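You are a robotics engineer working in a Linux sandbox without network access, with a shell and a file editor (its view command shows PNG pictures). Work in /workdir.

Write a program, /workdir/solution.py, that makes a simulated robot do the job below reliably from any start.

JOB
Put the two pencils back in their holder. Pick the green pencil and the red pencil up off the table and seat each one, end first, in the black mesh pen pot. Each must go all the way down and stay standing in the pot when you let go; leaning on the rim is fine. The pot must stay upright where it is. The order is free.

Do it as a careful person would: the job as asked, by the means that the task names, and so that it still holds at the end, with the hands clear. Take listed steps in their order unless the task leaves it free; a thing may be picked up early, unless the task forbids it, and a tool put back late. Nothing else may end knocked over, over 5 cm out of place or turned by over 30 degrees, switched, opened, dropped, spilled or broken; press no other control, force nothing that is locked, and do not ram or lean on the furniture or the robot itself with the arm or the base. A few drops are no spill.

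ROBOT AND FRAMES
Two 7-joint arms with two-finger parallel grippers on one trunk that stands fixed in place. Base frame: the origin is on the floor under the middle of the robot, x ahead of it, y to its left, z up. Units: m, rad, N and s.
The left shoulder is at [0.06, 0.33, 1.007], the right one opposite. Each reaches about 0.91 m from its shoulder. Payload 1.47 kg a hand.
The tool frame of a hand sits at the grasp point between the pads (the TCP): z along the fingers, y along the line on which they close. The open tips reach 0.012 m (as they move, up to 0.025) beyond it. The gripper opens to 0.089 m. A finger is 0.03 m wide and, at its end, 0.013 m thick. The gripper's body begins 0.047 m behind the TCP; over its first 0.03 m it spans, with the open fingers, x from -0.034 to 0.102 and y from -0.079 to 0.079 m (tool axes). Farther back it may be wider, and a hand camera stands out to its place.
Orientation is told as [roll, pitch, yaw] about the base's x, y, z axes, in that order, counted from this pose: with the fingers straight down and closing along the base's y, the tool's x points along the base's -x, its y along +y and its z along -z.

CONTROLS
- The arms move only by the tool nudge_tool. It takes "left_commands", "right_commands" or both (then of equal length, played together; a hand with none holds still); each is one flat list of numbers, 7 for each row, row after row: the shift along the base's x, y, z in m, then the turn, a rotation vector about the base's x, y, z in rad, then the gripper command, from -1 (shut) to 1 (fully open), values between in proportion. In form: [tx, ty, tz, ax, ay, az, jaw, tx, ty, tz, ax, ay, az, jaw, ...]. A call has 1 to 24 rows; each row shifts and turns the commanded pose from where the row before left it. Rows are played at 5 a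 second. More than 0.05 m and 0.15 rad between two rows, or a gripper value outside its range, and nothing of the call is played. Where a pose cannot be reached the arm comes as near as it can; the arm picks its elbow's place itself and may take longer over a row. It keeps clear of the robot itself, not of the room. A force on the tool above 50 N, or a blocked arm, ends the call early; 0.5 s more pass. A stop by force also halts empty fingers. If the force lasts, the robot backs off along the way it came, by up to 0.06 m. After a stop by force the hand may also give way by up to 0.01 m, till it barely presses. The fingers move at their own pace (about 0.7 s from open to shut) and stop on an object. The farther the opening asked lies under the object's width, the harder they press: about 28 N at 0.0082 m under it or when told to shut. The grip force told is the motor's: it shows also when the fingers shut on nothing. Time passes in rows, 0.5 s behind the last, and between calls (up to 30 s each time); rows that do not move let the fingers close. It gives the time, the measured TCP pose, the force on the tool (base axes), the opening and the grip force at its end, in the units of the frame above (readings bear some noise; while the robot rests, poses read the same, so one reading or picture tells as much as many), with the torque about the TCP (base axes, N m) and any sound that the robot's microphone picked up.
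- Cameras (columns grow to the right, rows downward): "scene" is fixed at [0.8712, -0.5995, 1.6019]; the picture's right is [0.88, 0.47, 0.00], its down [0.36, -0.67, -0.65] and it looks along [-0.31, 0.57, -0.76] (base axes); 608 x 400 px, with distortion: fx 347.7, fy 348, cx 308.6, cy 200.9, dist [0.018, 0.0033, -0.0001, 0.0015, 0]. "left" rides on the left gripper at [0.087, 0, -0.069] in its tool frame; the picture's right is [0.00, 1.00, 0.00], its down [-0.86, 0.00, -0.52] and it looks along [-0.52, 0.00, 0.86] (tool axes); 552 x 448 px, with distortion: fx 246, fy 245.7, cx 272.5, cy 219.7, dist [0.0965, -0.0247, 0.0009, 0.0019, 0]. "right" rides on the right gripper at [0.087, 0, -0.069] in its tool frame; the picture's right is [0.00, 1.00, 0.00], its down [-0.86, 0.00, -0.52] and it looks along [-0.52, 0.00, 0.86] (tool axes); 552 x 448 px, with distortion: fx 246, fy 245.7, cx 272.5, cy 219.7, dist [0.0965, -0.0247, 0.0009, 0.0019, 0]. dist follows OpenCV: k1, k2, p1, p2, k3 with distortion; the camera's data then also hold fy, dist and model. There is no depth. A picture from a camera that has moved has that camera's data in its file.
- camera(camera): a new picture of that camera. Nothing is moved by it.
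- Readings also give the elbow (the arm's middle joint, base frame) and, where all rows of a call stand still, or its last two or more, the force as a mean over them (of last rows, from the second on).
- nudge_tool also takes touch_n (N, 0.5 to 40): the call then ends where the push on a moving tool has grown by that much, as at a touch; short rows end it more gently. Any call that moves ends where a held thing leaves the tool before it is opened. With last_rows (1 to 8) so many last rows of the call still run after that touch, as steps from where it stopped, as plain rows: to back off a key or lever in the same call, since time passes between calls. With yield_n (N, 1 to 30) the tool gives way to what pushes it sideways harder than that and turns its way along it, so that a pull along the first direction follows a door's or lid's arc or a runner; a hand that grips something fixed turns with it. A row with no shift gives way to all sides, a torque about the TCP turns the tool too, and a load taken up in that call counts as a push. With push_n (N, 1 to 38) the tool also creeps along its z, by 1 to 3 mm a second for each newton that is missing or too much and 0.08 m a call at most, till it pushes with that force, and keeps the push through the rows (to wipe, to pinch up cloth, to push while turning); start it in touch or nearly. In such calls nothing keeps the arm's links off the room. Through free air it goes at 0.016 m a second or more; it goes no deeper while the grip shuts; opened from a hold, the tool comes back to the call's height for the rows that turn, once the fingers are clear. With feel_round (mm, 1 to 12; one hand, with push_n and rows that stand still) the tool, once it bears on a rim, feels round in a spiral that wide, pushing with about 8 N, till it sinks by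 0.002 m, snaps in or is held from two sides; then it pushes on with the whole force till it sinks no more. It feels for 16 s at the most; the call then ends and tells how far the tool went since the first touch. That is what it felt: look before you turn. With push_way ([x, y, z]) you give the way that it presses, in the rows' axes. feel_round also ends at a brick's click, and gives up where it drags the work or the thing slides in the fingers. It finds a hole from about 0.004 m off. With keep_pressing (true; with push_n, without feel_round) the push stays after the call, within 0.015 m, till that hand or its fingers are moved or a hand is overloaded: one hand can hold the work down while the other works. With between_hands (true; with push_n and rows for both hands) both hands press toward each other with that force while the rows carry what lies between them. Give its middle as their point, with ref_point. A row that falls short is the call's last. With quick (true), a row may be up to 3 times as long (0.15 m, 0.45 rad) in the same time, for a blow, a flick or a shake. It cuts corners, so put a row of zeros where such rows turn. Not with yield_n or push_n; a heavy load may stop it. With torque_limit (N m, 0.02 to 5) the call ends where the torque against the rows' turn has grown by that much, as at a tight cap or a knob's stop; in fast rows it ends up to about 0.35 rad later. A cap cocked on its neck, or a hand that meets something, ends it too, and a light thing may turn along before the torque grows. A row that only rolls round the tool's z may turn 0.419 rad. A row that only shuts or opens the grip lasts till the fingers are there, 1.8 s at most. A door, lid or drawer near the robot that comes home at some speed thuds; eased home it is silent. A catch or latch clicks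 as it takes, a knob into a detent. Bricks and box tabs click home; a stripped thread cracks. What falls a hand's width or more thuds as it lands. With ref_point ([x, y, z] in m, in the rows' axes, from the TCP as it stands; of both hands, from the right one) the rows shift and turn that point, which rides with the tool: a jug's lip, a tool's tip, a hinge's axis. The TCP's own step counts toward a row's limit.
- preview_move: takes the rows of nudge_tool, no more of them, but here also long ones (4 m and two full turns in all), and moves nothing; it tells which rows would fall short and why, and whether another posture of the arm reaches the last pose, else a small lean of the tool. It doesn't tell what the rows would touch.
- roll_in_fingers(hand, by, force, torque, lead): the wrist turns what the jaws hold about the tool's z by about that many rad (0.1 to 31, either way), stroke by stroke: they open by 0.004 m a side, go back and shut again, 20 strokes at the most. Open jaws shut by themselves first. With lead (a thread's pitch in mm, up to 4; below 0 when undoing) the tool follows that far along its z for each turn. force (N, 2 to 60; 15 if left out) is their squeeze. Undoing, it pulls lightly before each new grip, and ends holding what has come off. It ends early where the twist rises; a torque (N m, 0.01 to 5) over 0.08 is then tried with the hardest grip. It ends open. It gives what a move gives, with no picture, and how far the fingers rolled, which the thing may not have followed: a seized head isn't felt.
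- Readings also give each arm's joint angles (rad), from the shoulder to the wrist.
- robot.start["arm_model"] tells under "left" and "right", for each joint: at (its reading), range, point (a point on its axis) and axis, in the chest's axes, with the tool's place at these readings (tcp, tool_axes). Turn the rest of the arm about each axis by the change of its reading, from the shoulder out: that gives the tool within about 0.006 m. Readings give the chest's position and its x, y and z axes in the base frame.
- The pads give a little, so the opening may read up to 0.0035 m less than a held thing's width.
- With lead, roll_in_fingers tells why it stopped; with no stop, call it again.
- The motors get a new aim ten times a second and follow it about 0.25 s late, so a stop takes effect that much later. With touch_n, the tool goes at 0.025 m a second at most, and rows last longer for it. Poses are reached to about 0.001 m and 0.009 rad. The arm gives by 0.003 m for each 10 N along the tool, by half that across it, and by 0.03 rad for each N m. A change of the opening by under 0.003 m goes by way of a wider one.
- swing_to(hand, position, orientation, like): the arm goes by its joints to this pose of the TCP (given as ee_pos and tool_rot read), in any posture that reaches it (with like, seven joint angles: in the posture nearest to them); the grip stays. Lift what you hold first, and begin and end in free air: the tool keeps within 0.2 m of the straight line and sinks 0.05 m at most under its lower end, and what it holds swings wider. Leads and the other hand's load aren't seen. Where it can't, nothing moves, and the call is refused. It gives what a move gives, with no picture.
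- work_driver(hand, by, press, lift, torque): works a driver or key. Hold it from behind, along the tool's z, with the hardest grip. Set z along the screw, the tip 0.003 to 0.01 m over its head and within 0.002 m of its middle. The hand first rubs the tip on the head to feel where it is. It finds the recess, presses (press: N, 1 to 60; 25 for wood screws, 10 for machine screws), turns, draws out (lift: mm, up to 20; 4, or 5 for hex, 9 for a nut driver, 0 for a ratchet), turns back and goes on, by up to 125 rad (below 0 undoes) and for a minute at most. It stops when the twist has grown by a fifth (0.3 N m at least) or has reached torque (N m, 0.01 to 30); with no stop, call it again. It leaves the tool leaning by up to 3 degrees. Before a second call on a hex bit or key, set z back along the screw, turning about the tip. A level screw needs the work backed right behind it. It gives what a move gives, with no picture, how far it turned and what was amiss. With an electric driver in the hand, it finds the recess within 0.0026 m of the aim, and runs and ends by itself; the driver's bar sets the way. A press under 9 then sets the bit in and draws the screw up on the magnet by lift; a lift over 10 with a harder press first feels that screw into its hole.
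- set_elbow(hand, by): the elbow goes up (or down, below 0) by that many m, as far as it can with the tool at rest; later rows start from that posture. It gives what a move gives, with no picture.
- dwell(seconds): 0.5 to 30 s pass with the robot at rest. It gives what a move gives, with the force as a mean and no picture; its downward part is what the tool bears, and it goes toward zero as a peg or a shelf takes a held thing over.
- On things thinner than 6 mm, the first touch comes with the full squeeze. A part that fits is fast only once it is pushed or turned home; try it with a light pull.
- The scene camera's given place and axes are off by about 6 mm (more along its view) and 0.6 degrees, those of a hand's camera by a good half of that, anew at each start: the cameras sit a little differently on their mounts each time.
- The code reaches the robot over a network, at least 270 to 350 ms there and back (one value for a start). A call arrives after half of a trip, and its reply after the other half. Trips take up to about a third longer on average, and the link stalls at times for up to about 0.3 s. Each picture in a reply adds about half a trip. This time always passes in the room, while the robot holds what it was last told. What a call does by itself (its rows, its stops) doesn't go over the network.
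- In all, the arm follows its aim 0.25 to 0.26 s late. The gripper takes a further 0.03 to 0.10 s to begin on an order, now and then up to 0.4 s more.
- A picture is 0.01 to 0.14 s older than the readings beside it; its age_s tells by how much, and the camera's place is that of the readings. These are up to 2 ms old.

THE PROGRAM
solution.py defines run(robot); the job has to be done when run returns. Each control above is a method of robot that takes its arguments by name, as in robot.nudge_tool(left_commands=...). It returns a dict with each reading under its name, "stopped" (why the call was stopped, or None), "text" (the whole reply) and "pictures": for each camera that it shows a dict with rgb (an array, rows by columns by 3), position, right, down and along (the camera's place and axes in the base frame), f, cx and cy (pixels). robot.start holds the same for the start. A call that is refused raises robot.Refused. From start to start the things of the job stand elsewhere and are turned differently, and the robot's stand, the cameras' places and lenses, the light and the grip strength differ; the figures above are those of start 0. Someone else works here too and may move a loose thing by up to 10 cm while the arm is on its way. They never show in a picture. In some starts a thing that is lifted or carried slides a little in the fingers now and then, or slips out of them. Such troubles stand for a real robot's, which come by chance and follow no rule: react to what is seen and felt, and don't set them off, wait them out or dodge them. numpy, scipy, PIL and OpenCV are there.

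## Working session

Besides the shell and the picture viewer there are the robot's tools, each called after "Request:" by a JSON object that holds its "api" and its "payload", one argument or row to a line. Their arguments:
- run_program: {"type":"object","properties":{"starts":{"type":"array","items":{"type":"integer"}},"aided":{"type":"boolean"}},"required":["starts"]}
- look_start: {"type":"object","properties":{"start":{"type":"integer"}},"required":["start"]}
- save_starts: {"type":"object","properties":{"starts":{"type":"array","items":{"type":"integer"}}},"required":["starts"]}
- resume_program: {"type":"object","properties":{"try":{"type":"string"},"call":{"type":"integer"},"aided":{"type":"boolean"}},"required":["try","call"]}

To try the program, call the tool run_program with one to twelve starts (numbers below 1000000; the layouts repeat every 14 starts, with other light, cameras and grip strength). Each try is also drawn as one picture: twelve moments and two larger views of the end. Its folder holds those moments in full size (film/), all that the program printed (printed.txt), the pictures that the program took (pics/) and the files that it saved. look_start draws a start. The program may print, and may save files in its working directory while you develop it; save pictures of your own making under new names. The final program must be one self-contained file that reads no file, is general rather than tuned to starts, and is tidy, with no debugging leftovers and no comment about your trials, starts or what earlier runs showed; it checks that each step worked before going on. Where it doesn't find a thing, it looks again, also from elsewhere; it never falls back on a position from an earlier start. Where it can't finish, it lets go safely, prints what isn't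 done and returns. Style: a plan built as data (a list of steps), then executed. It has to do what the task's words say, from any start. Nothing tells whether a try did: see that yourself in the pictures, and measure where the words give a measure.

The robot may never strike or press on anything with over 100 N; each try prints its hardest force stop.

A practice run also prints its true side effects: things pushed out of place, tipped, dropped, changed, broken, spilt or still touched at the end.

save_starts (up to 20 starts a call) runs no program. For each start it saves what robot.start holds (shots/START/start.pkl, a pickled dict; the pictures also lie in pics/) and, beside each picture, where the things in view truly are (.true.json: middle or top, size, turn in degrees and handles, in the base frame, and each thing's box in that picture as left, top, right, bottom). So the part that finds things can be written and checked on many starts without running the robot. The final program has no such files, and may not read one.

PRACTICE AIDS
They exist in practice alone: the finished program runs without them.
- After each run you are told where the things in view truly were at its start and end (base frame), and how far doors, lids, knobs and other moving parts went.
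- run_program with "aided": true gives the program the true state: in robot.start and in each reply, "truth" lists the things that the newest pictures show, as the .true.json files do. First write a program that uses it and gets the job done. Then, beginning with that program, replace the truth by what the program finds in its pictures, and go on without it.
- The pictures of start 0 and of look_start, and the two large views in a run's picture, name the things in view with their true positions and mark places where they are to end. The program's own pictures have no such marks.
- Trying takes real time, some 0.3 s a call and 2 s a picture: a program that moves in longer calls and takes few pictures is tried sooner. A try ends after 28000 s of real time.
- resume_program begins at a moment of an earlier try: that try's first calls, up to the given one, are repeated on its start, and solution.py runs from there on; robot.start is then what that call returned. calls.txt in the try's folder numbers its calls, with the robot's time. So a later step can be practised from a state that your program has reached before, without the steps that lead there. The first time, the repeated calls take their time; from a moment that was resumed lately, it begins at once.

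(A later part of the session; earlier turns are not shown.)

```bash
cd /workdir; ls dev; cat dev/build.sh; wc -l dev/*.py; cat dev/a_geo.py
```

```text
a_geo.py
b_plan.py
brief.py
build.sh
c_see.py
common.py
d_body.py
e_job.py
e_job0.py
inhand.py
mc1.txt
mc2.txt
mont.py
old
t_avg.py
t_clutter.py
t_cov.py
t_dbg.py
t_drop.py
t_edge.py
t_kin.py
t_look.py
t_map.py
t_mc.py
t_opt.py
t_park.py
t_plan.py
t_pot.py
t_pot2.py
t_pot3.py
t_rec.py
t_s2.py
t_see.py
t_survey.py
t_why.py
x_pinch.py
x_press.py
x_prop.py
x_skew.py
z_debug.py
#!/bin/sh
cd /workdir/dev
if [ "$1" = final ]; then cat a_geo.py b_plan.py c_see.py d_body.py e_job.py > ../solution.py
else cat a_geo.py b_plan.py c_see.py d_body.py e_job.py z_debug.py > ../solution.py; fi
python -m pyflakes ../solution.py 2>/dev/null || python -c "import ast;ast.parse(open('/workdir/solution.py').read())"
   224 dev/a_geo.py
   409 dev/b_plan.py
    16 dev/brief.py
   270 dev/c_see.py
    30 dev/common.py
    99 dev/d_body.py
   450 dev/e_job.py
    59 dev/e_job0.py
    16 dev/inhand.py
    15 dev/mont.py
    23 dev/t_avg.py
    15 dev/t_clutter.py
    39 dev/t_cov.py
    10 dev/t_dbg.py
    21 dev/t_drop.py
     6 dev/t_edge.py
    10 dev/t_kin.py
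    28 dev/t_look.py
    13 dev/t_map.py
    24 dev/t_mc.py
    25 dev/t_opt.py
    10 dev/t_park.py
    28 dev/t_plan.py
    24 dev/t_pot.py
    24 dev/t_pot2.py
    12 dev/t_pot3.py
    28 dev/t_rec.py
    24 dev/t_s2.py
    20 dev/t_see.py
    26 dev/t_survey.py
    18 dev/t_why.py
    29 dev/x_pinch.py
    18 dev/x_press.py
    36 dev/x_prop.py
     6 dev/x_skew.py
    56 dev/z_debug.py
  2161 total
"""Put the green and the red pencil back in the pen pot, end first."""
import functools
import itertools
import operator
from collections.abc import Callable
from dataclasses import dataclass, field, replace

import cv2
import numpy as np
from scipy.ndimage import map_coordinates
from scipy.spatial.transform import Rotation

# The things of the job (m).
COLOURS = ("green", "red")
TABLE_Z = 0.76
PENCIL_LENGTH, PENCIL_RADIUS, PAINT_LENGTH = 0.172, 0.004, 0.136
POT_RADIUS, POT_HEIGHT, POT_FLOOR = 0.04, 0.098, 0.003

# The hands (m).
HANDS = ("left", "right")
FULL_GAP, PICK_GAP = 0.089, 0.03
TIP_REACH, FINGER_HALF = 0.025, 0.015
CAMERA_PLACE = np.array([0.087, 0.0, -0.069])
CAMERA_PITCH = np.arctan2(0.52, 0.86)
DOWN_AXES = np.diag([-1.0, 1.0, -1.0])
UP = np.array([0.0, 0.0, 1.0])


# ---------------------------------------------------------------- geometry

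first = operator.itemgetter(0)


def unit(v):
    return v / np.linalg.norm(v, axis=-1, keepdims=True)


def level(angle):
    return np.array([np.cos(angle), np.sin(angle), 0.0])


def bearing(v):
    return np.arctan2(v[1], v[0])


def frame(axes, origin):
    """A 4x4 pose, or a stack of them."""
    pose = np.zeros(np.shape(axes)[:-2] + (4, 4))
    pose[..., :3, :3], pose[..., :3, 3], pose[..., 3, 3] = axes, origin, 1.0
    return pose


def shifted(pose, shift):
    return frame(pose[:3, :3], pose[:3, 3] + shift)


def carried(pose, points):
    """Points of a pose's own frame in the outer frame."""
    return np.asarray(points) @ np.swapaxes(pose[..., :3, :3], -1, -2) + pose[..., None, :3, 3]


def turn_between(a, b):
    """The rotation vector, in base axes, that takes pose a to pose b."""
    return Rotation.from_matrix(b[..., :3, :3] @ np.swapaxes(a[..., :3, :3], -1, -2)).as_rotvec()


def densify(poses, stride, turn):
    """The way through the poses in steps of at most stride (m) and turn (rad)."""
    way = [poses[0]]
    for a, b in zip(poses, poses[1:]):
        shift, spin = b[:3, 3] - a[:3, 3], turn_between(a, b)
        count = int(max(np.linalg.norm(shift) / stride, np.linalg.norm(spin) / turn)) + 1
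        for share in np.arange(1, count + 1) / count:
            axes = Rotation.from_rotvec(share * spin).as_matrix() @ a[:3, :3]
            way.append(frame(axes, a[:3, 3] + share * shift))
    return np.array(way)


@dataclass
class Stick:
    """A pencil's axis, from the end that will be on top to the end that goes in first."""
    top: np.ndarray
    foot: np.ndarray

    @classmethod
    def around(cls, middle, way):
        return cls(middle - way * PENCIL_LENGTH / 2, middle + way * PENCIL_LENGTH / 2)

    @property
    def middle(self):
        return (self.top + self.foot) / 2

    @property
    def way(self):
        return unit(self.foot - self.top)

    @property
    def left(self):
        return unit(np.cross(UP, self.way))

    def points(self, count=12):
        return np.linspace(self.top, self.foot, count)

    def balls(self):
        return np.column_stack([self.points(16), np.full(16, PENCIL_RADIUS)])

    def moved(self, pose):
        return Stick(*carried(pose, [self.top, self.foot]))

    def pointing(self, way):
        return self if self.way @ way >= 0 else Stick(self.foot, self.top)

    def distance_to(self, other):
        other = other.pointing(self.way)
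        return max(np.linalg.norm(self.top - other.top), np.linalg.norm(self.foot - other.foot))


# ---------------------------------------------------------------- the robot's body

def tip_reach(gap):
    """How far the fingertips stand out beyond the TCP; they draw back as they open."""
    return TIP_REACH - 0.013 * ((gap - 0.015) / (FULL_GAP - 0.015)) ** 2


@functools.cache
def hand_balls(gap):
    """Balls (x, y, z, radius) in the tool frame that fill the hand: (fingers, all the rest)."""
    def chain(a, b, count):
        return list(np.linspace(a, b, count))

    fingers, rest = [], []
    for side in (-1, 1):
        for x in (-0.008, 0.008):
            fingers += chain((x, side * (gap / 2 + 0.006), 0.018, 0.008),
                             (x, side * (gap / 2 + 0.012), -0.018, 0.012), 4)
        rest += chain((0, side * (gap / 2 + 0.018), -0.038, 0.02), (0, side * 0.035, -0.085, 0.022), 3)
        rest += chain((0, side * 0.018, -0.088, 0.038), (0, side * 0.018, -0.15, 0.038), 3)
    rest += [(-0.038, 0, -0.095, 0.03), (0.09, 0, -0.08, 0.022), (0.06, 0, -0.105, 0.012)]
    rest += chain((0, 0, -0.18, 0.05), (0, 0, -0.25, 0.055), 3)
    return np.array(fingers), np.array(rest)


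def placed(balls, poses):
    centres = carried(poses, balls[..., :3])
    return np.concatenate([centres, np.broadcast_to(balls[..., 3:], centres.shape[:-1] + (1,))], -1)


def gap_between(balls, others):
    """The least gap between each set of balls and one other set."""
    apart = np.linalg.norm(balls[..., :, None, :3] - others[:, :3], axis=-1)
    return (apart - balls[..., :, None, 3] - others[:, 3]).min((-1, -2))


class Arm:
    """Kinematics of one arm; every method works on stacks of postures."""
    ELBOW, FOREARM, WRIST, ROLL = 3, 4, 5, 6
    STRETCHED = 0.58

    def __init__(self, start, hand):
        model = start["arm_model"][hand]
        chest = frame(Rotation.from_matrix(np.transpose(start["chest axes"])).as_matrix(),
                      start["chest position"])
        self.at = np.array(model["at"])
        self.low, self.high = (np.array(model["range"]) + [0.06, -0.06]).T
        self.low[self.ELBOW] = self.STRETCHED
        self.points = carried(chest, model["point"])
        self.axes = unit(np.array(model["axis"]) @ chest[:3, :3].T)
        self.tool = chest @ frame(Rotation.from_matrix(np.transpose(model["tool_axes"])).as_matrix(),
                                  model["tcp"])
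        self.shoulder = self.points[0]

    def chain(self, joints):
        """The joints' points and axes and the tool's pose."""
        link = np.broadcast_to(np.eye(4), (len(joints), 4, 4))
        points, axes = [], []
        for point, axis, angle in zip(self.points, self.axes, (joints - self.at).T):
            points.append(link[:, :3, :3] @ point + link[:, :3, 3])
            axes.append(link[:, :3, :3] @ axis)
            turn = Rotation.from_rotvec(angle[:, None] * axis).as_matrix()
            link = link @ frame(turn, point - turn @ point)
        return np.stack(points, 1), np.stack(axes, 1), link @ self.tool

    def solve(self, goals, seeds, rounds=30, wrap=False):
        """The postures near the seeds that reach the goals, and which of them do."""
        joints = np.array(seeds, float)
        for _ in range(rounds):
            points, axes, tool = self.chain(joints)
            miss = np.hstack([goals[:, :3, 3] - tool[:, :3, 3], 0.25 * turn_between(tool, goals)])
            slopes = np.concatenate([np.cross(axes, tool[:, None, :3, 3] - points), 0.25 * axes], 2)
            damping = 1e-5 + 0.1 * (miss ** 2).sum(1)[:, None, None]
            weights = np.linalg.solve(slopes.transpose(0, 2, 1) @ slopes + damping * np.eye(6), miss[..., None])
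            joints += np.clip((slopes @ weights)[..., 0], -0.3, 0.3)
            if wrap:
                joints[:, self.ROLL] = (joints[:, self.ROLL] + np.pi) % (2 * np.pi) - np.pi
            limited = self.ROLL if wrap else 7
            joints[:, :limited] = np.clip(joints, self.low, self.high)[:, :limited]
        inside = np.all((joints >= self.low) & (joints <= self.high), 1)
        return joints, inside & (np.linalg.norm(miss, axis=1) < 0.001)

    def postures(self, goals):
        """Elbow-up postures for the goals, and which goals are reached."""
        out = goals[:, :3, 3] - 0.2 * goals[:, :3, 2] - self.shoulder
        seeds = np.tile([0.0, 0.4, 0.0, 1.4, 0.0, 0.8, 0.0], (len(goals), 1))
        seeds[:, 0] = self.axes[0, 2] * np.arctan2(out[:, 1], out[:, 0])
        _, axes, tool = self.chain(seeds)
        spin = Rotation.from_matrix(goals[:, :3, :3] @ tool[:, :3, :3].transpose(0, 2, 1)).as_quat()
        seeds[:, self.ROLL] = 2 * np.arctan2((spin[:, :3] * axes[:, self.ROLL]).sum(1), spin[:, 3])
        return self.solve(goals, seeds, rounds=40, wrap=True)

    def strain(self, joints):
        """A cost that grows as the arm nears full stretch, a straight wrist or a joint's limit."""
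        room = np.minimum(joints - self.low, self.high - joints)
        room[..., self.WRIST] = np.minimum(room[..., self.WRIST], np.abs(joints[..., self.WRIST]) + 0.05)
        tight = np.clip(0.5 - room, 0, None) ** 2 + 6 * np.clip(0.25 - room, 0, None) ** 2
        return 6 * tight.sum(-1) + 0.15 * np.abs(joints[..., self.FOREARM])

    def balls(self, joints, gaps):
        """Balls that fill the arm and its hand, the fingers first; one gap for all postures, or one each."""
        points, _, tool = self.chain(joints)
        links = np.concatenate([np.linspace(points[:, 1], points[:, 3], 5, axis=1),
                                np.linspace(points[:, 3], points[:, 5], 6, axis=1)[:, 1:]], 1)
        radii = np.broadcast_to(np.array([0.08] * 7 + [0.06] * 3)[:, None], links.shape[:2] + (1,))
        hands = np.array([np.vstack(hand_balls(gap)) for gap in np.atleast_1d(gaps)])
        return np.concatenate([placed(hands, tool), np.concatenate([links, radii], 2)], 1)
```

```bash
cd /workdir; cat dev/b_plan.py
```

```text
# ---------------------------------------------------------------- planning

MARGIN = 0.008
LIFT_HEIGHT, LOOK_HEIGHT, ENTRY_HEIGHT, TRAVEL_HEIGHT = 0.045, 0.11, 0.25, 0.24
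PARKED = np.array([-0.25, -0.25, 0.0, 1.8, 0.0, 1.55, 0.0])


@dataclass
class World:
    """What is known of the table: the pot's base, the pencils standing in it, and those still lying about."""
    table_map: "TableMap"
    table: float = TABLE_Z
    pot: np.ndarray = None
    lying: dict = field(default_factory=dict)
    standing: dict = field(default_factory=dict)

    @property
    def rim(self):
        return self.table + POT_HEIGHT

    @property
    def skyline(self):
        """The height above which nothing stands."""
        return max([self.rim] + [stick.top[2] for stick in self.standing.values()])

    def is_propped(self, stick):
        """Whether a lying pencil rests on the pot's rim."""
        return stick.middle[2] > self.table + 0.02

    def clutter_cost(self, sweeps):
        """A cost on each sweep (stages by points) of a pencil over the table, by how far it runs into other things."""
        moved = np.linalg.norm(sweeps[..., :3] - sweeps[..., :1, :, :3], axis=-1)
        return 200 * (moved * (self.table_map.room_at(sweeps[..., :3]) < 0.01)).max((-1, -2))

    def with_lying(self, colour, stick):
        return replace(self, lying={**self.lying, colour: stick})

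    def pot_gap(self, balls):
        out = np.linalg.norm(balls[..., :2] - self.pot[:2], axis=-1) - POT_RADIUS
        over = balls[..., 2] - self.rim
        outside = np.hypot(np.maximum(out, 0), np.maximum(over, 0))
        return (outside + np.minimum(np.maximum(out, over), 0) - balls[..., 3]).min(-1)

    def clearance(self, balls):
        """How far the balls of an arm stay from the table, the pot and what stands in it."""
        body = balls[..., len(hand_balls(0)[0]):, :]
        gaps = [(body[..., 2] - body[..., 3]).min(-1) - self.table]
        gaps += [] if self.pot is None else [self.pot_gap(balls)]
        gaps += [gap_between(balls, stick.balls()) + MARGIN for stick in self.standing.values()]
        return np.min(gaps, 0)

    def berth(self, balls):
        """The clearance if pencils stood in the pot in every way."""
        if self.pot is None:
            return self.clearance(balls)
        return np.minimum(self.clearance(balls), self.pot_gap(balls - [0, 0, PENCIL_LENGTH - POT_HEIGHT, -0.02]))


@dataclass
class Grasp:
    """How a hand takes a lying pencil."""
    way: np.ndarray     # toward the end that goes in first
    tilt: float         # of the fingers, along the pencil toward that end
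    flip: int           # 1: the camera is on that end's side; -1: on the other
    back: float         # from the top end to the pads
    skew: float         # of the pads against the pencil, seen from above
    depth: float        # to which the fingers reach past the pencil
    margin = 0.002      # the least clearance of the hand

    @property
    def gap(self):
        """The opening with which the fingers come down astride the pencil."""
        return PICK_GAP + 0.034 * self.skew ** 2

    def line(self, stick):
        """The pencil's point that comes between the pads, the way in which they run, and the way up from it."""
        stick = stick.pointing(self.way)
        way = stick.way * np.cos(self.skew) + stick.left * np.sin(self.skew)
        return stick.top + self.back * stick.way, way, np.cross(stick.way, stick.left)

    def aligned(self, stick):
        """The pencil once the closing pads have turned it into line with them."""
        point, way, _ = self.line(stick)
        return Stick.around(point + (PENCIL_LENGTH / 2 - self.back) * way, way)

    def pose(self, stick):
        """The tool's pose with the fingers' lowest edge level with the pencil's underside, or at its depth."""
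        point, way, over = self.line(stick)
        along = way * np.sin(self.tilt) - over * np.cos(self.tilt)
        edge = way * np.cos(self.tilt) + over * np.sin(self.tilt)
        lead = min(FINGER_HALF, PENCIL_RADIUS / np.tan(2 * self.tilt + 0.001))
        corner = point - lead * way - (PENCIL_RADIUS + self.depth) * over
        axes = np.column_stack([self.flip * edge, np.cross(along, self.flip * edge), along])
        return frame(axes, corner + FINGER_HALF * edge - TIP_REACH * along)

    def held(self, stick):
        """The pencil in the tool frame."""
        return self.aligned(stick).moved(np.linalg.inv(self.pose(stick)))


class Press(Grasp):
    """How shut fingertips are set on a lying pencil, to slide it along its length."""
    gap, margin = 0.0, -0.003

    def aligned(self, stick):
        return stick.pointing(self.way)


def tool_axes(held, way, front):
    """The tool's axes that point a held pencil along way, with the fingertips on its front side."""
    tips = unit(UP - held.way * held.way[2])
    in_tool = np.column_stack([held.way, tips, np.cross(held.way, tips)])
    return np.column_stack([way, front, np.cross(way, front)]) @ in_tool.T


@dataclass
class Seat:
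    """A goal for a held pencil: standing in the pot, leaning away from the hand."""
    heading: float
    lean: float
    aside: float

    def pose(self, held, world):
        ahead, left = level(self.heading), level(self.heading + np.pi / 2)
        way = -UP * np.cos(self.lean) - ahead * np.sin(self.lean)
        axes = tool_axes(held, way, np.cross(way, left))
        foot = world.pot + POT_FLOOR * UP + self.aside * left - ahead * np.tan(self.lean) * POT_HEIGHT / 2
        return frame(axes, foot - axes @ held.foot)

    def hover(self, held, world):
        return shifted(self.pose(held, world), (world.skyline + 0.035 - world.table) * UP)

    def retreat(self, pose):
        """The way out once the fingers are open."""
        back = shifted(pose, -0.06 * level(self.heading) + 0.02 * UP)
        return [back, shifted(back, -0.03 * level(self.heading) + 0.1 * UP)]


@dataclass
class Rest:
    """A goal for a held pencil: lying on the table."""
    place: Stick

    @property
    def heading(self):
        return bearing(self.place.way)

    def pose(self, held, world):
        axes = tool_axes(held, self.place.way, -UP)
        return frame(axes, self.place.middle - axes @ held.middle)

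    def hover(self, held, world):
        return shifted(self.pose(held, world), LIFT_HEIGHT * UP)

    def retreat(self, pose):
        return [shifted(pose, LOOK_HEIGHT * UP)]


@dataclass
class Route:
    """One trip of a pencil, tried on the arm's model."""
    colour: str
    hand: str
    grasp: Grasp
    goal: Seat | Rest
    cost: float                 # of the grasp: how likely it is to give trouble
    entry: np.ndarray = None    # the posture high above the pencil in which the trip begins
    swept: np.ndarray = None    # balls that the arm passes through
    at_goal: np.ndarray = None  # balls that it fills at the goal


def above(arm, pose, height):
    """A pose higher up, drawn toward the shoulder as the arm's reach asks."""
    inward = unit((arm.shoulder - pose[:3, 3]) * [1, 1, 0])
    return shifted(pose, height * UP + 1.1 * height ** 2 * inward)


def follow(arm, joints, poses):
    """The postures along a way, or None if the arm cannot follow it."""
    trail = []
    for pose in poses:
        found, reached = arm.solve(pose[None], joints[None], rounds=6)
        if not reached[0] or np.abs(found[0] - joints).max() > 0.6:
            return None
        joints = found[0]
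        trail.append(joints)
    return np.array(trail)


def carry_way(arm, joints, goal_joints, held, world):
    """Poses and postures that take the held pencil from one posture to the other, or None.

    The hand turns as it would if the joints moved evenly. The pencil's middle goes straight, and
    the pencil is high only where it has to pass over the pot. Where that fails, the way is bowed.
    """
    shares = np.linspace(0, 1, max(12, int(np.abs(goal_joints - joints).max() / 0.1)))
    seeds = joints + shares[:, None] * (goal_joints - joints)
    poses = arm.chain(seeds)[2]
    points = carried(poses, held.points())
    middles, lowest = points.mean(1), points[..., 2].min(1)
    shift = np.linspace(middles[0], middles[-1], len(shares)) - middles
    away = np.linalg.norm((points + shift[:, None] - world.pot)[..., :2], axis=-1).min(1)
    upward = slice(None, None, 1 if lowest[-1] > lowest[0] else -1)
    risen = np.maximum(np.clip((0.2 - away[upward]) / 0.1, 0, 1), shares ** 2)
    risen = np.minimum(np.maximum.accumulate(risen), 4 * shares)[upward]
    shift[:, 2] = np.interp(risen, (0, 1), lowest[upward][[0, -1]]) - lowest
    inward = unit((arm.shoulder - middles[0]) * [1, 1, 0])
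    for bow in (0 * UP, 0.05 * inward + 0.02 * UP, 0.02 * inward + 0.08 * UP, 0.04 * inward + 0.14 * UP):
        way = frame(poses[:, :3, :3], poses[:, :3, 3] + shift + np.outer(np.tanh(3 * np.sin(np.pi * shares)), bow))
        trail, reached = arm.solve(way, seeds, rounds=15)
        gaps = world.clearance(arm.balls(trail, 2 * PENCIL_RADIUS)), world.pot_gap(placed(held.balls(), way))
        if (reached.all() and np.abs(np.diff(trail, axis=0)).max() < 0.4
                and all(gap.min() > min(MARGIN, gap[0] - 0.001) for gap in gaps)):
            return way, trail
    return None


def delivery(arm, joints, goal, hover_joints, held, world):
    """The poses of the carry to a goal, and the postures of the carry and at the goal; or None."""
    carry = carry_way(arm, joints, hover_joints, held, world)
    if carry is None:
        return None
    poses, trail = carry
    pose = goal.pose(held, world)
    at_goal = follow(arm, trail[-1], densify([poses[-1], pose, *goal.retreat(pose)], 0.04, 0.2))
    if at_goal is None or world.clearance(arm.balls(at_goal, PICK_GAP)).min() < MARGIN:
        return None
    return poses, trail, at_goal


def goal_options(arm, held, world, goals, costs):
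    """Those of the goals that the arm reaches: (cost, goal, posture at its hover)."""
    if not goals:
        return []
    joints, reached = arm.postures(np.array([goal.pose(held, world) for goal in goals]))
    hovers, hover_reached = arm.solve(np.array([goal.hover(held, world) for goal in goals]), joints, 15)
    clear = world.clearance(arm.balls(joints, PICK_GAP))
    costs = costs + arm.strain(joints) + arm.strain(hovers) + 40 * np.clip(0.02 - clear, 0, None)
    return [(costs[i], goals[i], hovers[i]) for i in np.flatnonzero(reached & hover_reached & (clear > MARGIN))]


def seat_options(arm, held, world):
    """The ways to stand a held pencil in the pot, beside any that is there already."""
    facing = bearing(world.pot - arm.shoulder)
    seats = [Seat(facing + turn, lean, aside) for turn, lean, aside in itertools.product(
        np.arange(-4, 5) * 0.22, (0.1, 0.2) if world.standing else (0.25,), (-0.016, 0.0, 0.016))]
    costs = np.array([0.4 * abs(seat.heading - facing) + 20 * abs(seat.aside) for seat in seats])
    for other in world.standing.values():
        shafts = np.array([held.moved(seat.pose(held, world)).points(16)[6:] for seat in seats])
        apart = np.linalg.norm(shafts[..., None, :2] - other.points(32)[:, :2], axis=-1).min((1, 2))
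        costs += 200 * np.clip(0.014 - apart, 0, None)
    return goal_options(arm, held, world, seats, costs)


def rest_options(places, arm, held, world):
    """The ways to lay a held pencil at one of the places, given as (cost, stick)."""
    return goal_options(arm, held, world, [Rest(stick) for _, stick in places],
                        np.array([cost for cost, _ in places]))


def grasp_options(arms, colour, world, kind, backs, bias):
    """The reachable grasps of a lying pencil, the best first: (cost, hand, grasp, posture)."""
    stick = world.lying[colour]
    others = [other.balls() for name, other in world.lying.items() if name != colour]
    slants = [(tilt, 0.0) for tilt in (0.0, 0.2, 0.35)]
    slants += itertools.product((0.5, 0.7, 0.9, 1.1), (0.0, -0.33, 0.33, -0.66, 0.66, -1.0, 1.0))
    depth = 0.007 if world.is_propped(stick) else 0.0
    grasps = [kind(sign * stick.way, tilt, flip, back, skew, depth) for sign, (tilt, skew), flip, back in
              itertools.product((1, -1), slants, (-1, 1), backs)]
    poses = np.array([grasp.pose(stick) for grasp in grasps])
    turned = np.array([np.linspace(stick.pointing(grasp.way).balls(), grasp.aligned(stick).balls(), 4)
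                       for grasp in grasps])
    turns_freely = world.pot_gap(turned).min(1) > min(world.pot_gap(stick.balls()), MARGIN) - 0.003
    awkward = world.clutter_cost(turned) + [
        2.5 * grasp.tilt ** 2 + 3 * abs(grasp.skew) + 3 * grasp.skew ** 4
        + 0.2 * (grasp.flip > 0) + 30 * max(0.04 - grasp.back, 0) for grasp in grasps]
    options = []
    for hand, arm in arms.items():
        joints, reached = arm.postures(poses)
        balls = arm.balls(joints, [grasp.gap for grasp in grasps])
        clear = np.min([world.clearance(balls)] + [gap_between(balls, other) + MARGIN for other in others], 0)
        tight = 40 * np.clip(0.025 - clear, 0, None) + 300 * np.clip(MARGIN - clear, 0, None)
        costs = arm.strain(joints) + tight + awkward
        options += [(costs[i] + bias(hand, grasps[i]), hand, grasps[i], joints[i])
                    for i in np.flatnonzero(reached & turns_freely & (clear > kind.margin))]
    return sorted(options, key=first)


def ascent(arm, grasp, stick, joints, world):
    """The postures from a grasp up to the entry height, or None if that way is out of reach or too tight."""
    heights = (0.0, LIFT_HEIGHT, LOOK_HEIGHT, 0.18, ENTRY_HEIGHT)
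    trail = follow(arm, joints, [above(arm, grasp.pose(stick), height) for height in heights])
    if trail is None or world.clearance(arm.balls(trail, grasp.gap)).min() < grasp.margin:
        return None
    return trail


def try_route(arm, route, stick, world, joints, hover_joints):
    """The route with its postures filled in, or None if any part is out of reach or too tight."""
    pick = ascent(arm, route.grasp, stick, joints, world)
    rest_of_trip = pick is not None and delivery(arm, pick[1], route.goal, hover_joints, route.grasp.held(stick), world)
    if not rest_of_trip:
        return None
    _, carry, at_goal = rest_of_trip
    swept = arm.balls(np.vstack([pick, carry[::2], at_goal]), PICK_GAP)[:, ::2]
    return replace(route, entry=pick[-1], swept=swept.reshape(-1, 4),
                   at_goal=arm.balls(at_goal[::2], PICK_GAP).reshape(-1, 4))


def routes(arms, colour, world, options, backs, bias):
    """Workable routes for a lying pencil to the goals that options offers, the best first."""
    stick, goals, waiting = world.lying[colour], {}, []
    for cost, hand, grasp, joints in grasp_options(arms, colour, world, Grasp, backs, bias) + [(np.inf, *[None] * 3)]:
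        while waiting and waiting[0][0] < cost + 1:
            _, route, *postures = waiting.pop(0)
            route = try_route(arms[route.hand], route, stick, world, *postures)
            if route:
                yield route
        if grasp:
            hold = hand, grasp.tilt, grasp.flip, grasp.back
            if hold not in goals:
                goals[hold] = options(arms[hand], grasp.held(stick), world)
            trips = [(cost + goal_cost + 0.12 * np.abs(hover - joints).sum(), Route(colour, hand, grasp, goal, cost),
                      joints, hover) for goal_cost, goal, hover in goals[hold]]
            trips.sort(key=first)
            waiting = sorted(waiting + trips[:3] + trips[3:30:6], key=first)


def seat_routes(arms, colour, world, bias):
    """Routes that take a pencil to the pot."""
    return routes(arms, colour, world, seat_options, (0.027, 0.04), bias)


def relay_routes(arms, colour, world, bias):
    """Routes that lay a pencil where a hand can then take it to the pot."""
    options = functools.partial(rest_options, world.table_map.free_places(arms, colour, world))
    for route in itertools.islice(routes(arms, colour, world, options, (0.02, 0.04, 0.086, 0.14), bias), 6):
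        if any(seat_routes(arms, colour, world.with_lying(colour, route.goal.place), bias)):
            yield route


def slide_routes(arms, colour, world, bias):
    """Routes that slide a pencil along its length to where a hand can then take it, the best first."""
    stick, places = world.lying[colour], []
    presses = grasp_options(arms, colour, world, Press, (0.015, 0.04, 0.086, 0.13, 0.157), bias)
    if world.is_propped(stick) or not presses:
        return
    for length in (-0.04, 0.04, -0.08, 0.08, -0.12, 0.12, -0.16, 0.16):
        place = Stick.around(stick.middle + length * stick.way, stick.way)
        sweep, after = np.linspace(stick.balls(), place.balls(), 8), world.with_lying(colour, place)
        gaps = world.pot_gap(sweep)
        if gaps.min() < min(gaps[0], MARGIN) - 0.004 or place.points()[:, 0].min() < world.table_map.front_edge + 0.02:
            continue
        sequel = cheapest(arms, colour, after, bias, (seat_routes, relay_routes))
        if sequel:
            places.append((sequel.cost + 5 * abs(length) + world.clutter_cost(sweep), place))
    trips = [(cost + place_cost, place, *press) for place_cost, place in places for cost, *press in presses[:40]]
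    for cost, place, hand, press, joints in sorted(trips, key=first):
        arm, end = arms[hand], press.pose(place)
        down = ascent(arm, press, stick, joints, world)
        along = follow(arm, joints, densify([press.pose(stick), end, above(arm, end, LOOK_HEIGHT)], 0.03, 0.2))
        if down is not None and along is not None and world.clearance(arm.balls(along, press.gap)).min() > press.margin:
            swept = arm.balls(np.vstack([down, along[::2]]), press.gap)[:, ::2].reshape(-1, 4)
            yield Route(colour, hand, press, Rest(place), cost, down[-1], swept, swept)


def cheapest(arms, colour, world, bias, kinds):
    """The route of any kind that promises the least trouble, or None; each kind costs more than the one before."""
    best = None
    for extra, kind in zip((0, 3, 6), kinds):
        if best and best.cost < extra + 1:
            break
        route = next(kind(arms, colour, world, bias), None)
        if route and (best is None or route.cost + extra < best.cost):
            best = replace(route, cost=route.cost + extra)
    return best


def lookouts(arm, world, aim, dip, busy, shunned=(), route=None):
    """Postures in which a hand's camera looks at a point, the best first.

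    The arm keeps off the busy balls and the camera away from the shunned places. With a route,
    the camera sees the pencil at its goal from the side.
    """
    poses, costs = [], []
    for heading, distance, slope, flip in itertools.product(
            bearing(aim - arm.shoulder) + np.arange(-5, 6) * 0.26, (0.36, 0.44, 0.54), (dip, dip + 0.2), (-1, 1)):
        sight = level(heading) * np.cos(slope) - UP * np.sin(slope)
        side = flip * level(heading + np.pi / 2)
        along = sight * np.cos(CAMERA_PITCH) + np.cross(side, sight) * np.sin(CAMERA_PITCH)
        axes = np.column_stack([np.cross(side, along), side, along])
        eye = aim - distance * sight
        poses.append(frame(axes, eye - axes @ CAMERA_PLACE))
        cost = 5 * distance + slope + sum(12 * max(0.25 - np.linalg.norm(eye - place), 0) for place in shunned)
        if route:
            rays = np.linspace(eye, aim - np.outer([0.0, 0.04, 0.08, 0.12], UP), 14).reshape(-1, 3)
            hidden = max(0.02 - gap_between(np.column_stack([rays, np.zeros(len(rays))]), route.at_goal), 0)
            edge_on = abs(np.cos(heading - route.goal.heading))
            cost += 60 * hidden + 2 * edge_on ** 2 + 8 * max(edge_on - 0.7, 0)
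        costs.append(cost)
    poses = np.array(poses)
    joints, reached = arm.postures(poses)
    balls = arm.balls(joints, FULL_GAP)
    usable = reached & (poses[:, 2, 3] > world.table + TRAVEL_HEIGHT) & (world.berth(balls) > 0.04)
    for index in np.argsort(np.array(costs) + arm.strain(joints)):
        if usable[index] and gap_between(balls[index], busy) > 0.05:
            yield joints[index]
```

```bash
cd /workdir; cat dev/e_job.py
```

```text
# ---------------------------------------------------------------- the job

MOST_ATTEMPTS = 30
SEARCH_AIMS = ((0.72, 0.25), (0.85, 0.08), (0.65, 0.45))    # for the left hand; mirrored for the right


class Job:
    """The state of the work, the steps that a plan is made of, and what they need."""

    def __init__(self, robot):
        self.fresh_views = [View(*entry) for entry in robot.start["pictures"].items()]
        self.body, self.world = Body(robot), World(TableMap(self.fresh_views, TABLE_Z))
        self.pot_sightings = {}
        self.failed_grasps = []
        self.route = self.held = self.picked_from = None
        self.watching = False

    @property
    def hand(self):
        return self.route.hand

    @property
    def arm(self):
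        return self.body.arms[self.hand]

    # ---- getting about

    def go(self, poses, stride=0.03):
        """Moves the working hand through free air, if the model shows the way to be free."""
        trail = follow(self.arm, self.body.joints(self.hand), densify([self.body.pose(self.hand), *poses], 0.03, 0.2))
        if trail is None:
            raise Setback("the way is out of reach")
        gaps = self.world.clearance(self.arm.balls(trail, self.body.asked_gap[self.hand]))
        if gaps.min() < min(0, gaps[0]) - 0.003:
            raise Setback("the way is not free")
        self.body.move(self.hand, poses, stride)

    def rise(self, hand, height=TRAVEL_HEIGHT):
        """Takes an empty hand up to where it may swing, and opens it wide."""
        for _ in range(2):
            pose = self.body.pose(hand)
            missing = self.world.table + height - pose[2, 3]
            if missing > 0.01:
                self.body.play(hand, [above(self.body.arms[hand], pose, share * (missing + 0.02))
                                      for share in (0.3, 0.6, 1.0)], 0.025)
        self.body.grip(hand, FULL_GAP)

    def travel(self, hand, joints):
        """Swings an empty hand to a posture, straight or by the parked one; returns whether it got there."""
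        swing = functools.partial(self.body.swing, hand, world=self.world)
        for height in (TRAVEL_HEIGHT, TRAVEL_HEIGHT + 0.1):
            self.rise(hand, height)
            if swing(joints) or swing(PARKED) and swing(joints):
                return True
        return False

    def park(self):
        """Draws both hands back; returns whether they got there."""
        waiting = [hand for hand in HANDS if not self.travel(hand, PARKED)]
        return all(self.travel(hand, PARKED) for hand in waiting)

    def post(self, hand, aim, dip, shunned=(), route=None):
        """Sends a hand to where its camera looks at a point; returns whether it got there."""
        busy = self.body.balls(other_hand(hand))
        busy = np.vstack([busy, route.swept]) if route else busy
        postures = lookouts(self.body.arms[hand], self.world, aim, dip, busy, shunned, route)
        return any(self.travel(hand, joints) for joints in itertools.islice(postures, 3))

    def post_watcher(self, shunned=()):
        return self.post(other_hand(self.hand), self.world.pot + 0.13 * UP, 0.45, shunned, self.route)

    # ---- looking

    def note_pot(self, camera, place):
        """Takes the pot to be at the mean of the cameras' newest sightings that agree with this one."""
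        self.pot_sightings = {name: old for name, old in self.pot_sightings.items()
                              if name != "scene" and np.linalg.norm(old - place) < 0.02} | {camera: place}
        before, self.world.pot = self.world.pot, np.mean(list(self.pot_sightings.values()), 0)
        self.world.standing = {colour: stick.moved(frame(np.eye(3), self.world.pot - before))
                               for colour, stick in self.world.standing.items()}

    def sight_pot(self, view):
        """Whether the view shows the pot; to be believed in a new place, it has to show clearly."""
        score, place = find_pot(view, self.world.table, self.world.pot)
        seen = score > (POT_FAINT if np.linalg.norm(place - self.world.pot) < 0.02 else 1.6 * POT_FAINT)
        if seen:
            self.note_pot(view.camera, place)
        return seen

    def watch_pot(self):
        """Finds the pot with the idle hand's camera, from another side if need be; returns that view."""
        shunned = []
        for _ in range(3):
            view = self.body.look(other_hand(self.hand))
            if self.sight_pot(view):
                return view
            shunned.append(view.eye)
            self.post_watcher(shunned)
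        raise Setback("the pot is not in sight")

    def sight_pencil(self, colour):
        """The lying pencil as the working hand's camera shows it, or None; the other camera checks the pot."""
        view = self.body.look(self.hand)
        self.sight_pot(self.body.look(other_hand(self.hand)))
        return find_again(view, colour, self.world.lying[colour])

    def vantages(self):
        """Batches of views of the table, each from other places than those before."""
        if self.fresh_views:
            views, self.fresh_views = self.fresh_views, None
            yield views
        eyes, scene = [], ["scene"]
        for aim in (None, SEARCH_AIMS[0], None, *SEARCH_AIMS[1:]):
            if aim is None and self.world.pot is None:
                continue
            for hand, side in zip(HANDS, (1, -1)):
                if aim is None:
                    self.post(hand, self.world.pot + 0.08 * UP, 0.55, eyes)
                else:
                    self.post(hand, np.array([aim[0], side * aim[1], self.world.table]), 0.9, eyes)
                eyes.append(carried(self.body.pose(hand), [CAMERA_PLACE])[0])
            yield [self.body.look(camera) for camera in (*HANDS, *scene)]
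            scene = []

    def survey(self):
        """Finds the pot and the pencils, each in two views that agree; looks on until it has them all.

        From one side, a lying, a standing and a propped pencil can look alike: one reading has to lead clearly.
        """
        world, views, pots, stripes = self.world, [], [], {colour: [] for colour in COLOURS}
        for batch in self.vantages():
            views += batch
            pots += [find for find in ((view, *find_pot(view, world.table)) for view in batch) if find[1] > POT_FAINT]
            sightings = agreed(pots, lambda a, b: np.linalg.norm(a - b))
            for view, _, place in reversed(sightings[:2]):
                self.note_pot(view.camera, place)
            world.lying, world.standing = {}, {}
            for colour in COLOURS:
                finds = ((view, *find_lying(view, colour, world.table)) for view in batch)
                stripes[colour] += [find for find in finds if find[1] > PENCIL_FAINT]
                standing, propped = find_at_pot(views, colour, world.pot) if sightings else ([], [])
                lying = agreed(stripes[colour], Stick.distance_to)
                _, second, best = sorted((lying, standing, propped), key=support)
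                if support(best) > max(support(second), 0.3) + 0.5:
                    (world.standing if best is standing else world.lying)[colour] = best[0][2]
            if len(sightings) > 1 and len(world.lying) + len(world.standing) == len(COLOURS):
                return
        if not sightings:
            raise Setback("the pot is not to be found")

    # ---- choosing

    def bias(self, hand, grasp):
        """A cost on grasps like those that have failed."""
        return sum(cost for old_hand, old, cost in self.failed_grasps if
                   (old_hand, old.tilt, old.flip) == (hand, grasp.tilt, grasp.flip) and old.way @ grasp.way > 0.9)

    def best_route(self, colour, *kinds):
        if colour not in self.world.lying:
            return None
        return cheapest(self.body.arms, colour, self.world, self.bias, kinds)

    def deliver(self, options, bias):
        """Carries the held pencil to the hover of the best goal that the arm can get to from here."""
        body, joints = self.body, self.body.joints(self.hand)
        idle = body.balls(other_hand(self.hand))
        ranked = sorted(((cost + bias(goal) + 0.12 * np.abs(hover - joints).sum(), goal, hover)
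                         for cost, goal, hover in options(self.arm, self.held, self.world)), key=first)
        for _, goal, hover in ranked[:40]:
            trip = delivery(self.arm, joints, goal, hover, self.held, self.world)
            if (trip and gap_between(self.arm.balls(np.vstack(trip[1:]), PICK_GAP), idle).min() > 0
                    and body.can_follow(self.hand, trip[0][1:])):
                at_goal = self.arm.balls(trip[2][::2], PICK_GAP).reshape(-1, 4)
                self.route = replace(self.route, goal=goal, swept=at_goal, at_goal=at_goal)
                body.move(self.hand, trip[0][1:])
                return self.check_hold()
        raise Setback("there is no way to the goal with this hold")

    def check_hold(self):
        if not self.body.holds(self.hand):
            raise Setback("the pencil is not in the fingers")

    # ---- the steps

    def choose_seat(self, colour):
        self.begin(self.best_route(colour, seat_routes))

    def choose_relay(self, colour):
        self.begin(self.best_route(colour, relay_routes))

    def choose_slide(self, colour):
        self.begin(self.best_route(colour, slide_routes))

    def begin(self, route):
        """Brings the working hand high over the pencil, and the other to where it watches the pot."""
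        if not route:
            raise Setback("there is no route for the pencil")
        self.route = route
        self.watching = self.post_watcher()
        if not (self.watching and self.travel(self.hand, route.entry)):
            if not (self.park() and self.travel(self.hand, route.entry)):
                raise Setback("the hand could not get over the pencil")
            self.watching = self.post_watcher()

    def approach(self, colour):
        """Comes down astride the pencil, looking on the way and following it if it has moved.

        A close look that disagrees sends the hand up for a better one, which then decides.
        """
        body, hand, grasp, lying = self.body, self.hand, self.route.grasp, self.world.lying
        doubted = False
        for _ in range(5):
            self.go([above(self.arm, grasp.pose(lying[colour]), LOOK_HEIGHT)])
            body.grip(hand, FULL_GAP)
            seen = self.sight_pencil(colour)
            if seen is None:
                raise Setback("the pencil is not where it was seen")
            moved, lying[colour] = seen.distance_to(lying[colour]), seen
            if moved > 0.03:
                doubted = False
                continue
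            pose = self.checked_grasp(colour)
            body.grip(hand, grasp.gap)
            self.go([above(self.arm, pose, LOOK_HEIGHT)])
            if body.feel(hand, [above(self.arm, pose, 0.05), shifted(pose, 0.014 * UP)], 0.005, 4):
                raise Setback("something is under the fingers")
            close = self.sight_pencil(colour)
            if (close and close.distance_to(seen) < 0.015) or (doubted and moved < 0.012):
                return
            doubted = True
            self.go([above(self.arm, pose, LOOK_HEIGHT)])
        raise Setback("the pencil could not be placed between the fingers")

    def checked_grasp(self, colour):
        """The pose of the chosen grasp, if it still works where the things are now."""
        grasp = self.route.grasp
        pose = grasp.pose(self.world.lying[colour])
        joints, reached = self.arm.solve(pose[None], self.body.joints(self.hand)[None])
        if not reached[0] or self.world.clearance(self.arm.balls(joints, grasp.gap))[0] < grasp.margin - 0.005:
            raise Setback("the chosen grasp no longer fits")
        return pose

    def touch_table(self, pose):
        if not self.body.feel(self.hand, [shifted(pose, -0.01 * UP)], 0.0015, 3):
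            raise Setback("the fingers felt no table")

    def pinch(self, pose, gap):
        """Closes the fingers to a gap with their tips on the table.

        They ride up on a pencil that lies askew, but turn it: so they open and try again till they stay down.
        """
        body, hand, opening = self.body, self.hand, self.body.asked_gap[self.hand]
        for _ in range(4):
            body.grip(hand, opening)
            self.touch_table(pose)
            if opening > PICK_GAP:
                body.move(hand, [shifted(body.pose(hand), (tip_reach(opening) - tip_reach(PICK_GAP)) * pose[:3, 2])])
            height = body.pose(hand)[2, 3]
            body.grip(hand, gap)
            if body.pose(hand)[2, 3] < height + 0.0015:
                return

    def take(self, colour):
        """Shuts the fingers on the pencil and lifts it."""
        body, hand, grasp, stick = self.body, self.hand, self.route.grasp, self.world.lying[colour]
        self.held, self.picked_from = grasp.held(stick), grasp.aligned(stick)
        if self.world.is_propped(stick):
            body.feel(hand, [grasp.pose(stick)], 0.0015, 2)
            body.grip(hand, 0)
        else:
            if grasp.skew:
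                self.pinch(grasp.pose(stick), 3 * PENCIL_RADIUS)
                body.grip(hand, PICK_GAP)
                body.move(hand, [shifted(body.pose(hand), 0.003 * UP)])
            self.pinch(grasp.pose(stick), 0)
        self.check_hold()
        del self.world.lying[colour]
        body.move(hand, [above(self.arm, body.pose(hand), LIFT_HEIGHT)], 0.015)
        self.check_hold()

    def slide(self, colour):
        """Presses the shut fingertips lightly on the pencil and slides it along its length."""
        body, hand, stick = self.body, self.hand, self.world.lying[colour]
        pose = self.route.grasp.pose(stick)
        body.feel(hand, [shifted(pose, -0.005 * UP)], 0.0015, 2)
        if body.pose(hand)[2, 3] < pose[2, 3] + 0.003:
            raise Setback("the fingertips missed the pencil")
        shift = stick.way * ((self.route.goal.place.middle - stick.middle) @ stick.way)
        body.play(hand, [shifted(body.pose(hand), shift)], 0.007, push_n=3, push_way=(-UP).tolist())
        body.move(hand, [above(self.arm, body.pose(hand), LOOK_HEIGHT)], 0.015)
        self.rise(hand)

    def carry(self, colour, tried=()):
        """Brings the pencil upright over the pot, to another side of it than those tried."""
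        planned = self.route.goal
        self.sight_pot(self.body.look(other_hand(self.hand)))
        self.deliver(seat_options, lambda seat: abs(seat.heading - planned.heading) + 2 * tried.count(seat.aside))
        self.watching = self.watching or self.post_watcher()

    def aim(self, colour, tried=()):
        """Looks at the pot and at how the pencil sits in the fingers, until the one is over the other."""
        for _ in range(4):
            pose, view = self.body.pose(self.hand), self.watch_pot()
            score, seen = find_held(view, colour, pose, self.held)
            if score > PENCIL_FAINT and seen.distance_to(self.held) > 0.008:
                self.held = seen
            hover = self.route.goal.hover(self.held, self.world)
            if self.body.is_at(self.hand, hover, 0.012):
                return self.body.move(self.hand, [hover])
            self.carry(colour, tried)
        raise Setback("the pencil could not be brought over the pot")

    def lower(self, colour):
        """Lowers the pencil until it stands on the pot's floor.

        A touch at another depth than the floor's is believed only if it comes again at another spot.
        """
        body, hand, tried, touches = self.body, self.hand, [], []
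        for _ in range(4):
            seated, top, pot = self.route.goal.pose(self.held, self.world), body.pose(hand), self.world.pot
            touched = body.feel(hand, [shifted(seated, 0.06 * UP)], 0.003, 3)
            self.check_hold()
            self.watch_pot()
            if not touched and np.linalg.norm(self.world.pot - pot) < 0.016:
                touched = (body.feel(hand, [shifted(seated, 0.018 * UP)], 0.003, 3)
                           or body.feel(hand, [shifted(seated, -0.02 * UP)], 0.0015, 2))
                self.check_hold()
                self.sight_pot(body.look(other_hand(hand)))
            in_place = np.linalg.norm(self.world.pot - pot) < 0.016
            height = body.pose(hand)[2, 3] - seated[2, 3]
            if touched and in_place and height < 0.045:
                if height < 0.016 or any(abs(height - earlier) < 0.003 for earlier in touches):
                    return
                touches.append(height)
            if in_place:
                tried.append(self.route.goal.aside)
            body.move(hand, [top], 0.015)
            self.carry(colour, tried)
            self.aim(colour, tried)
        raise Setback("the pencil did not go down to the pot's floor")

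    def lay_down(self, colour):
        """Lays the held pencil on a free part of the table, best at the place planned or where it lay."""
        wanted = self.route.goal.place if isinstance(self.route.goal, Rest) else self.picked_from
        places = [] if self.world.is_propped(wanted) else [(-3, wanted)]
        places += self.world.table_map.free_places(self.body.arms, colour, self.world)
        self.deliver(functools.partial(rest_options, places), lambda rest: 0)
        pose = self.route.goal.pose(self.held, self.world)
        if not self.body.feel(self.hand, [shifted(pose, 0.012 * UP)], 0.004, 3):
            self.touch_table(pose)

    def release(self, colour):
        """Opens the fingers and draws the hand away."""
        self.body.grip(self.hand, PICK_GAP)
        self.body.play(self.hand, self.route.goal.retreat(self.body.pose(self.hand)), 0.02)
        self.rise(self.hand)

    def confirm_lying(self, colour):
        self.route = None
        self.survey()
        if colour not in self.world.lying:
            raise Setback("the pencil is not seen on the table")

    def confirm_standing(self, colour):
        self.world.standing[colour] = self.held.moved(self.route.goal.pose(self.held, self.world))
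        self.route = None
        self.survey()
        if colour not in self.world.standing:
            raise Setback("the pencil is not seen standing in the pot")

    # ---- after a setback

    def recover(self):
        """Puts down what is held and takes the working hand up and out of the way."""
        if not self.route:
            return
        body, hand = self.body, self.hand
        never_lifted = self.route.colour in self.world.lying
        self.failed_grasps.append((hand, self.route.grasp, 1.0 if never_lifted else 0.3))
        if body.holds(hand):
            try:
                self.put_back()
            except Setback:
                if body.holds(hand):
                    pose = body.pose(hand)
                    body.feel(hand, [shifted(pose, (self.world.table - pose[2, 3]) * UP)], 0.003, 3)
        body.grip(hand, max(PICK_GAP, body.asked_gap[hand]))
        self.rise(hand)
        self.route = None

    def put_back(self):
        """Draws the held pencil out of the pot, if it is in there, and lays it on the table."""
        pose = self.body.pose(self.hand)
        foot = self.held.moved(pose).foot
        if np.linalg.norm((foot - self.world.pot)[:2]) < POT_RADIUS + 0.01:
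            self.body.move(self.hand, [shifted(pose, max(self.world.skyline + 0.035 - foot[2], 0) * UP)], 0.015)
        self.lay_down(self.route.colour)


@dataclass
class Step:
    action: Callable
    colour: str


SLIDE = (Job.choose_slide, Job.approach, Job.slide, Job.confirm_lying)
RELAY = (Job.choose_relay, Job.approach, Job.take, Job.lay_down, Job.release, Job.confirm_lying)
SEAT = (Job.choose_seat, Job.approach, Job.take, Job.carry, Job.aim, Job.lower, Job.release, Job.confirm_standing)


def make_plan(job):
    """The steps for the pencils that lie within reach, the one nearest to the pot first.

    What follows a slide is left to the next plan.
    """
    world, plan = job.world, []
    for colour in sorted(world.lying, key=lambda name: world.pot_gap(world.lying[name].balls())):
        route = job.best_route(colour, seat_routes, relay_routes, slide_routes)
        if route:
            actions = SLIDE if isinstance(route.grasp, Press) else RELAY + SEAT if isinstance(route.goal, Rest) else SEAT
            plan += [Step(action, colour) for action in actions]
    return plan


def run(robot):
    job, idle_attempts = Job(robot), 0
    for _ in range(MOST_ATTEMPTS):
        plan = []
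        try:
            job.recover()
            job.survey()
            plan = make_plan(job)
            for step in plan:
                print(f"{step.colour} pencil: {step.action.__name__}")
                step.action(job, step.colour)
        except (Setback, robot.Refused) as trouble:
            print(f"Setback: {trouble}")
        idle_attempts = 0 if plan else idle_attempts + 1
        if len(job.world.standing) == len(COLOURS) or idle_attempts == 2:
            break
    undone = [f"the {colour} pencil is not in the pot" for colour in COLOURS if colour not in job.world.standing]
    try:
        job.recover()
        if not job.park():
            raise Setback("the way back is not free")
    except (Setback, robot.Refused) as trouble:
        undone.append(f"the hands are not drawn back ({trouble})")
    print("Not done: " + "; ".join(undone) if undone else "Done: both pencils stand in the pot.")
```

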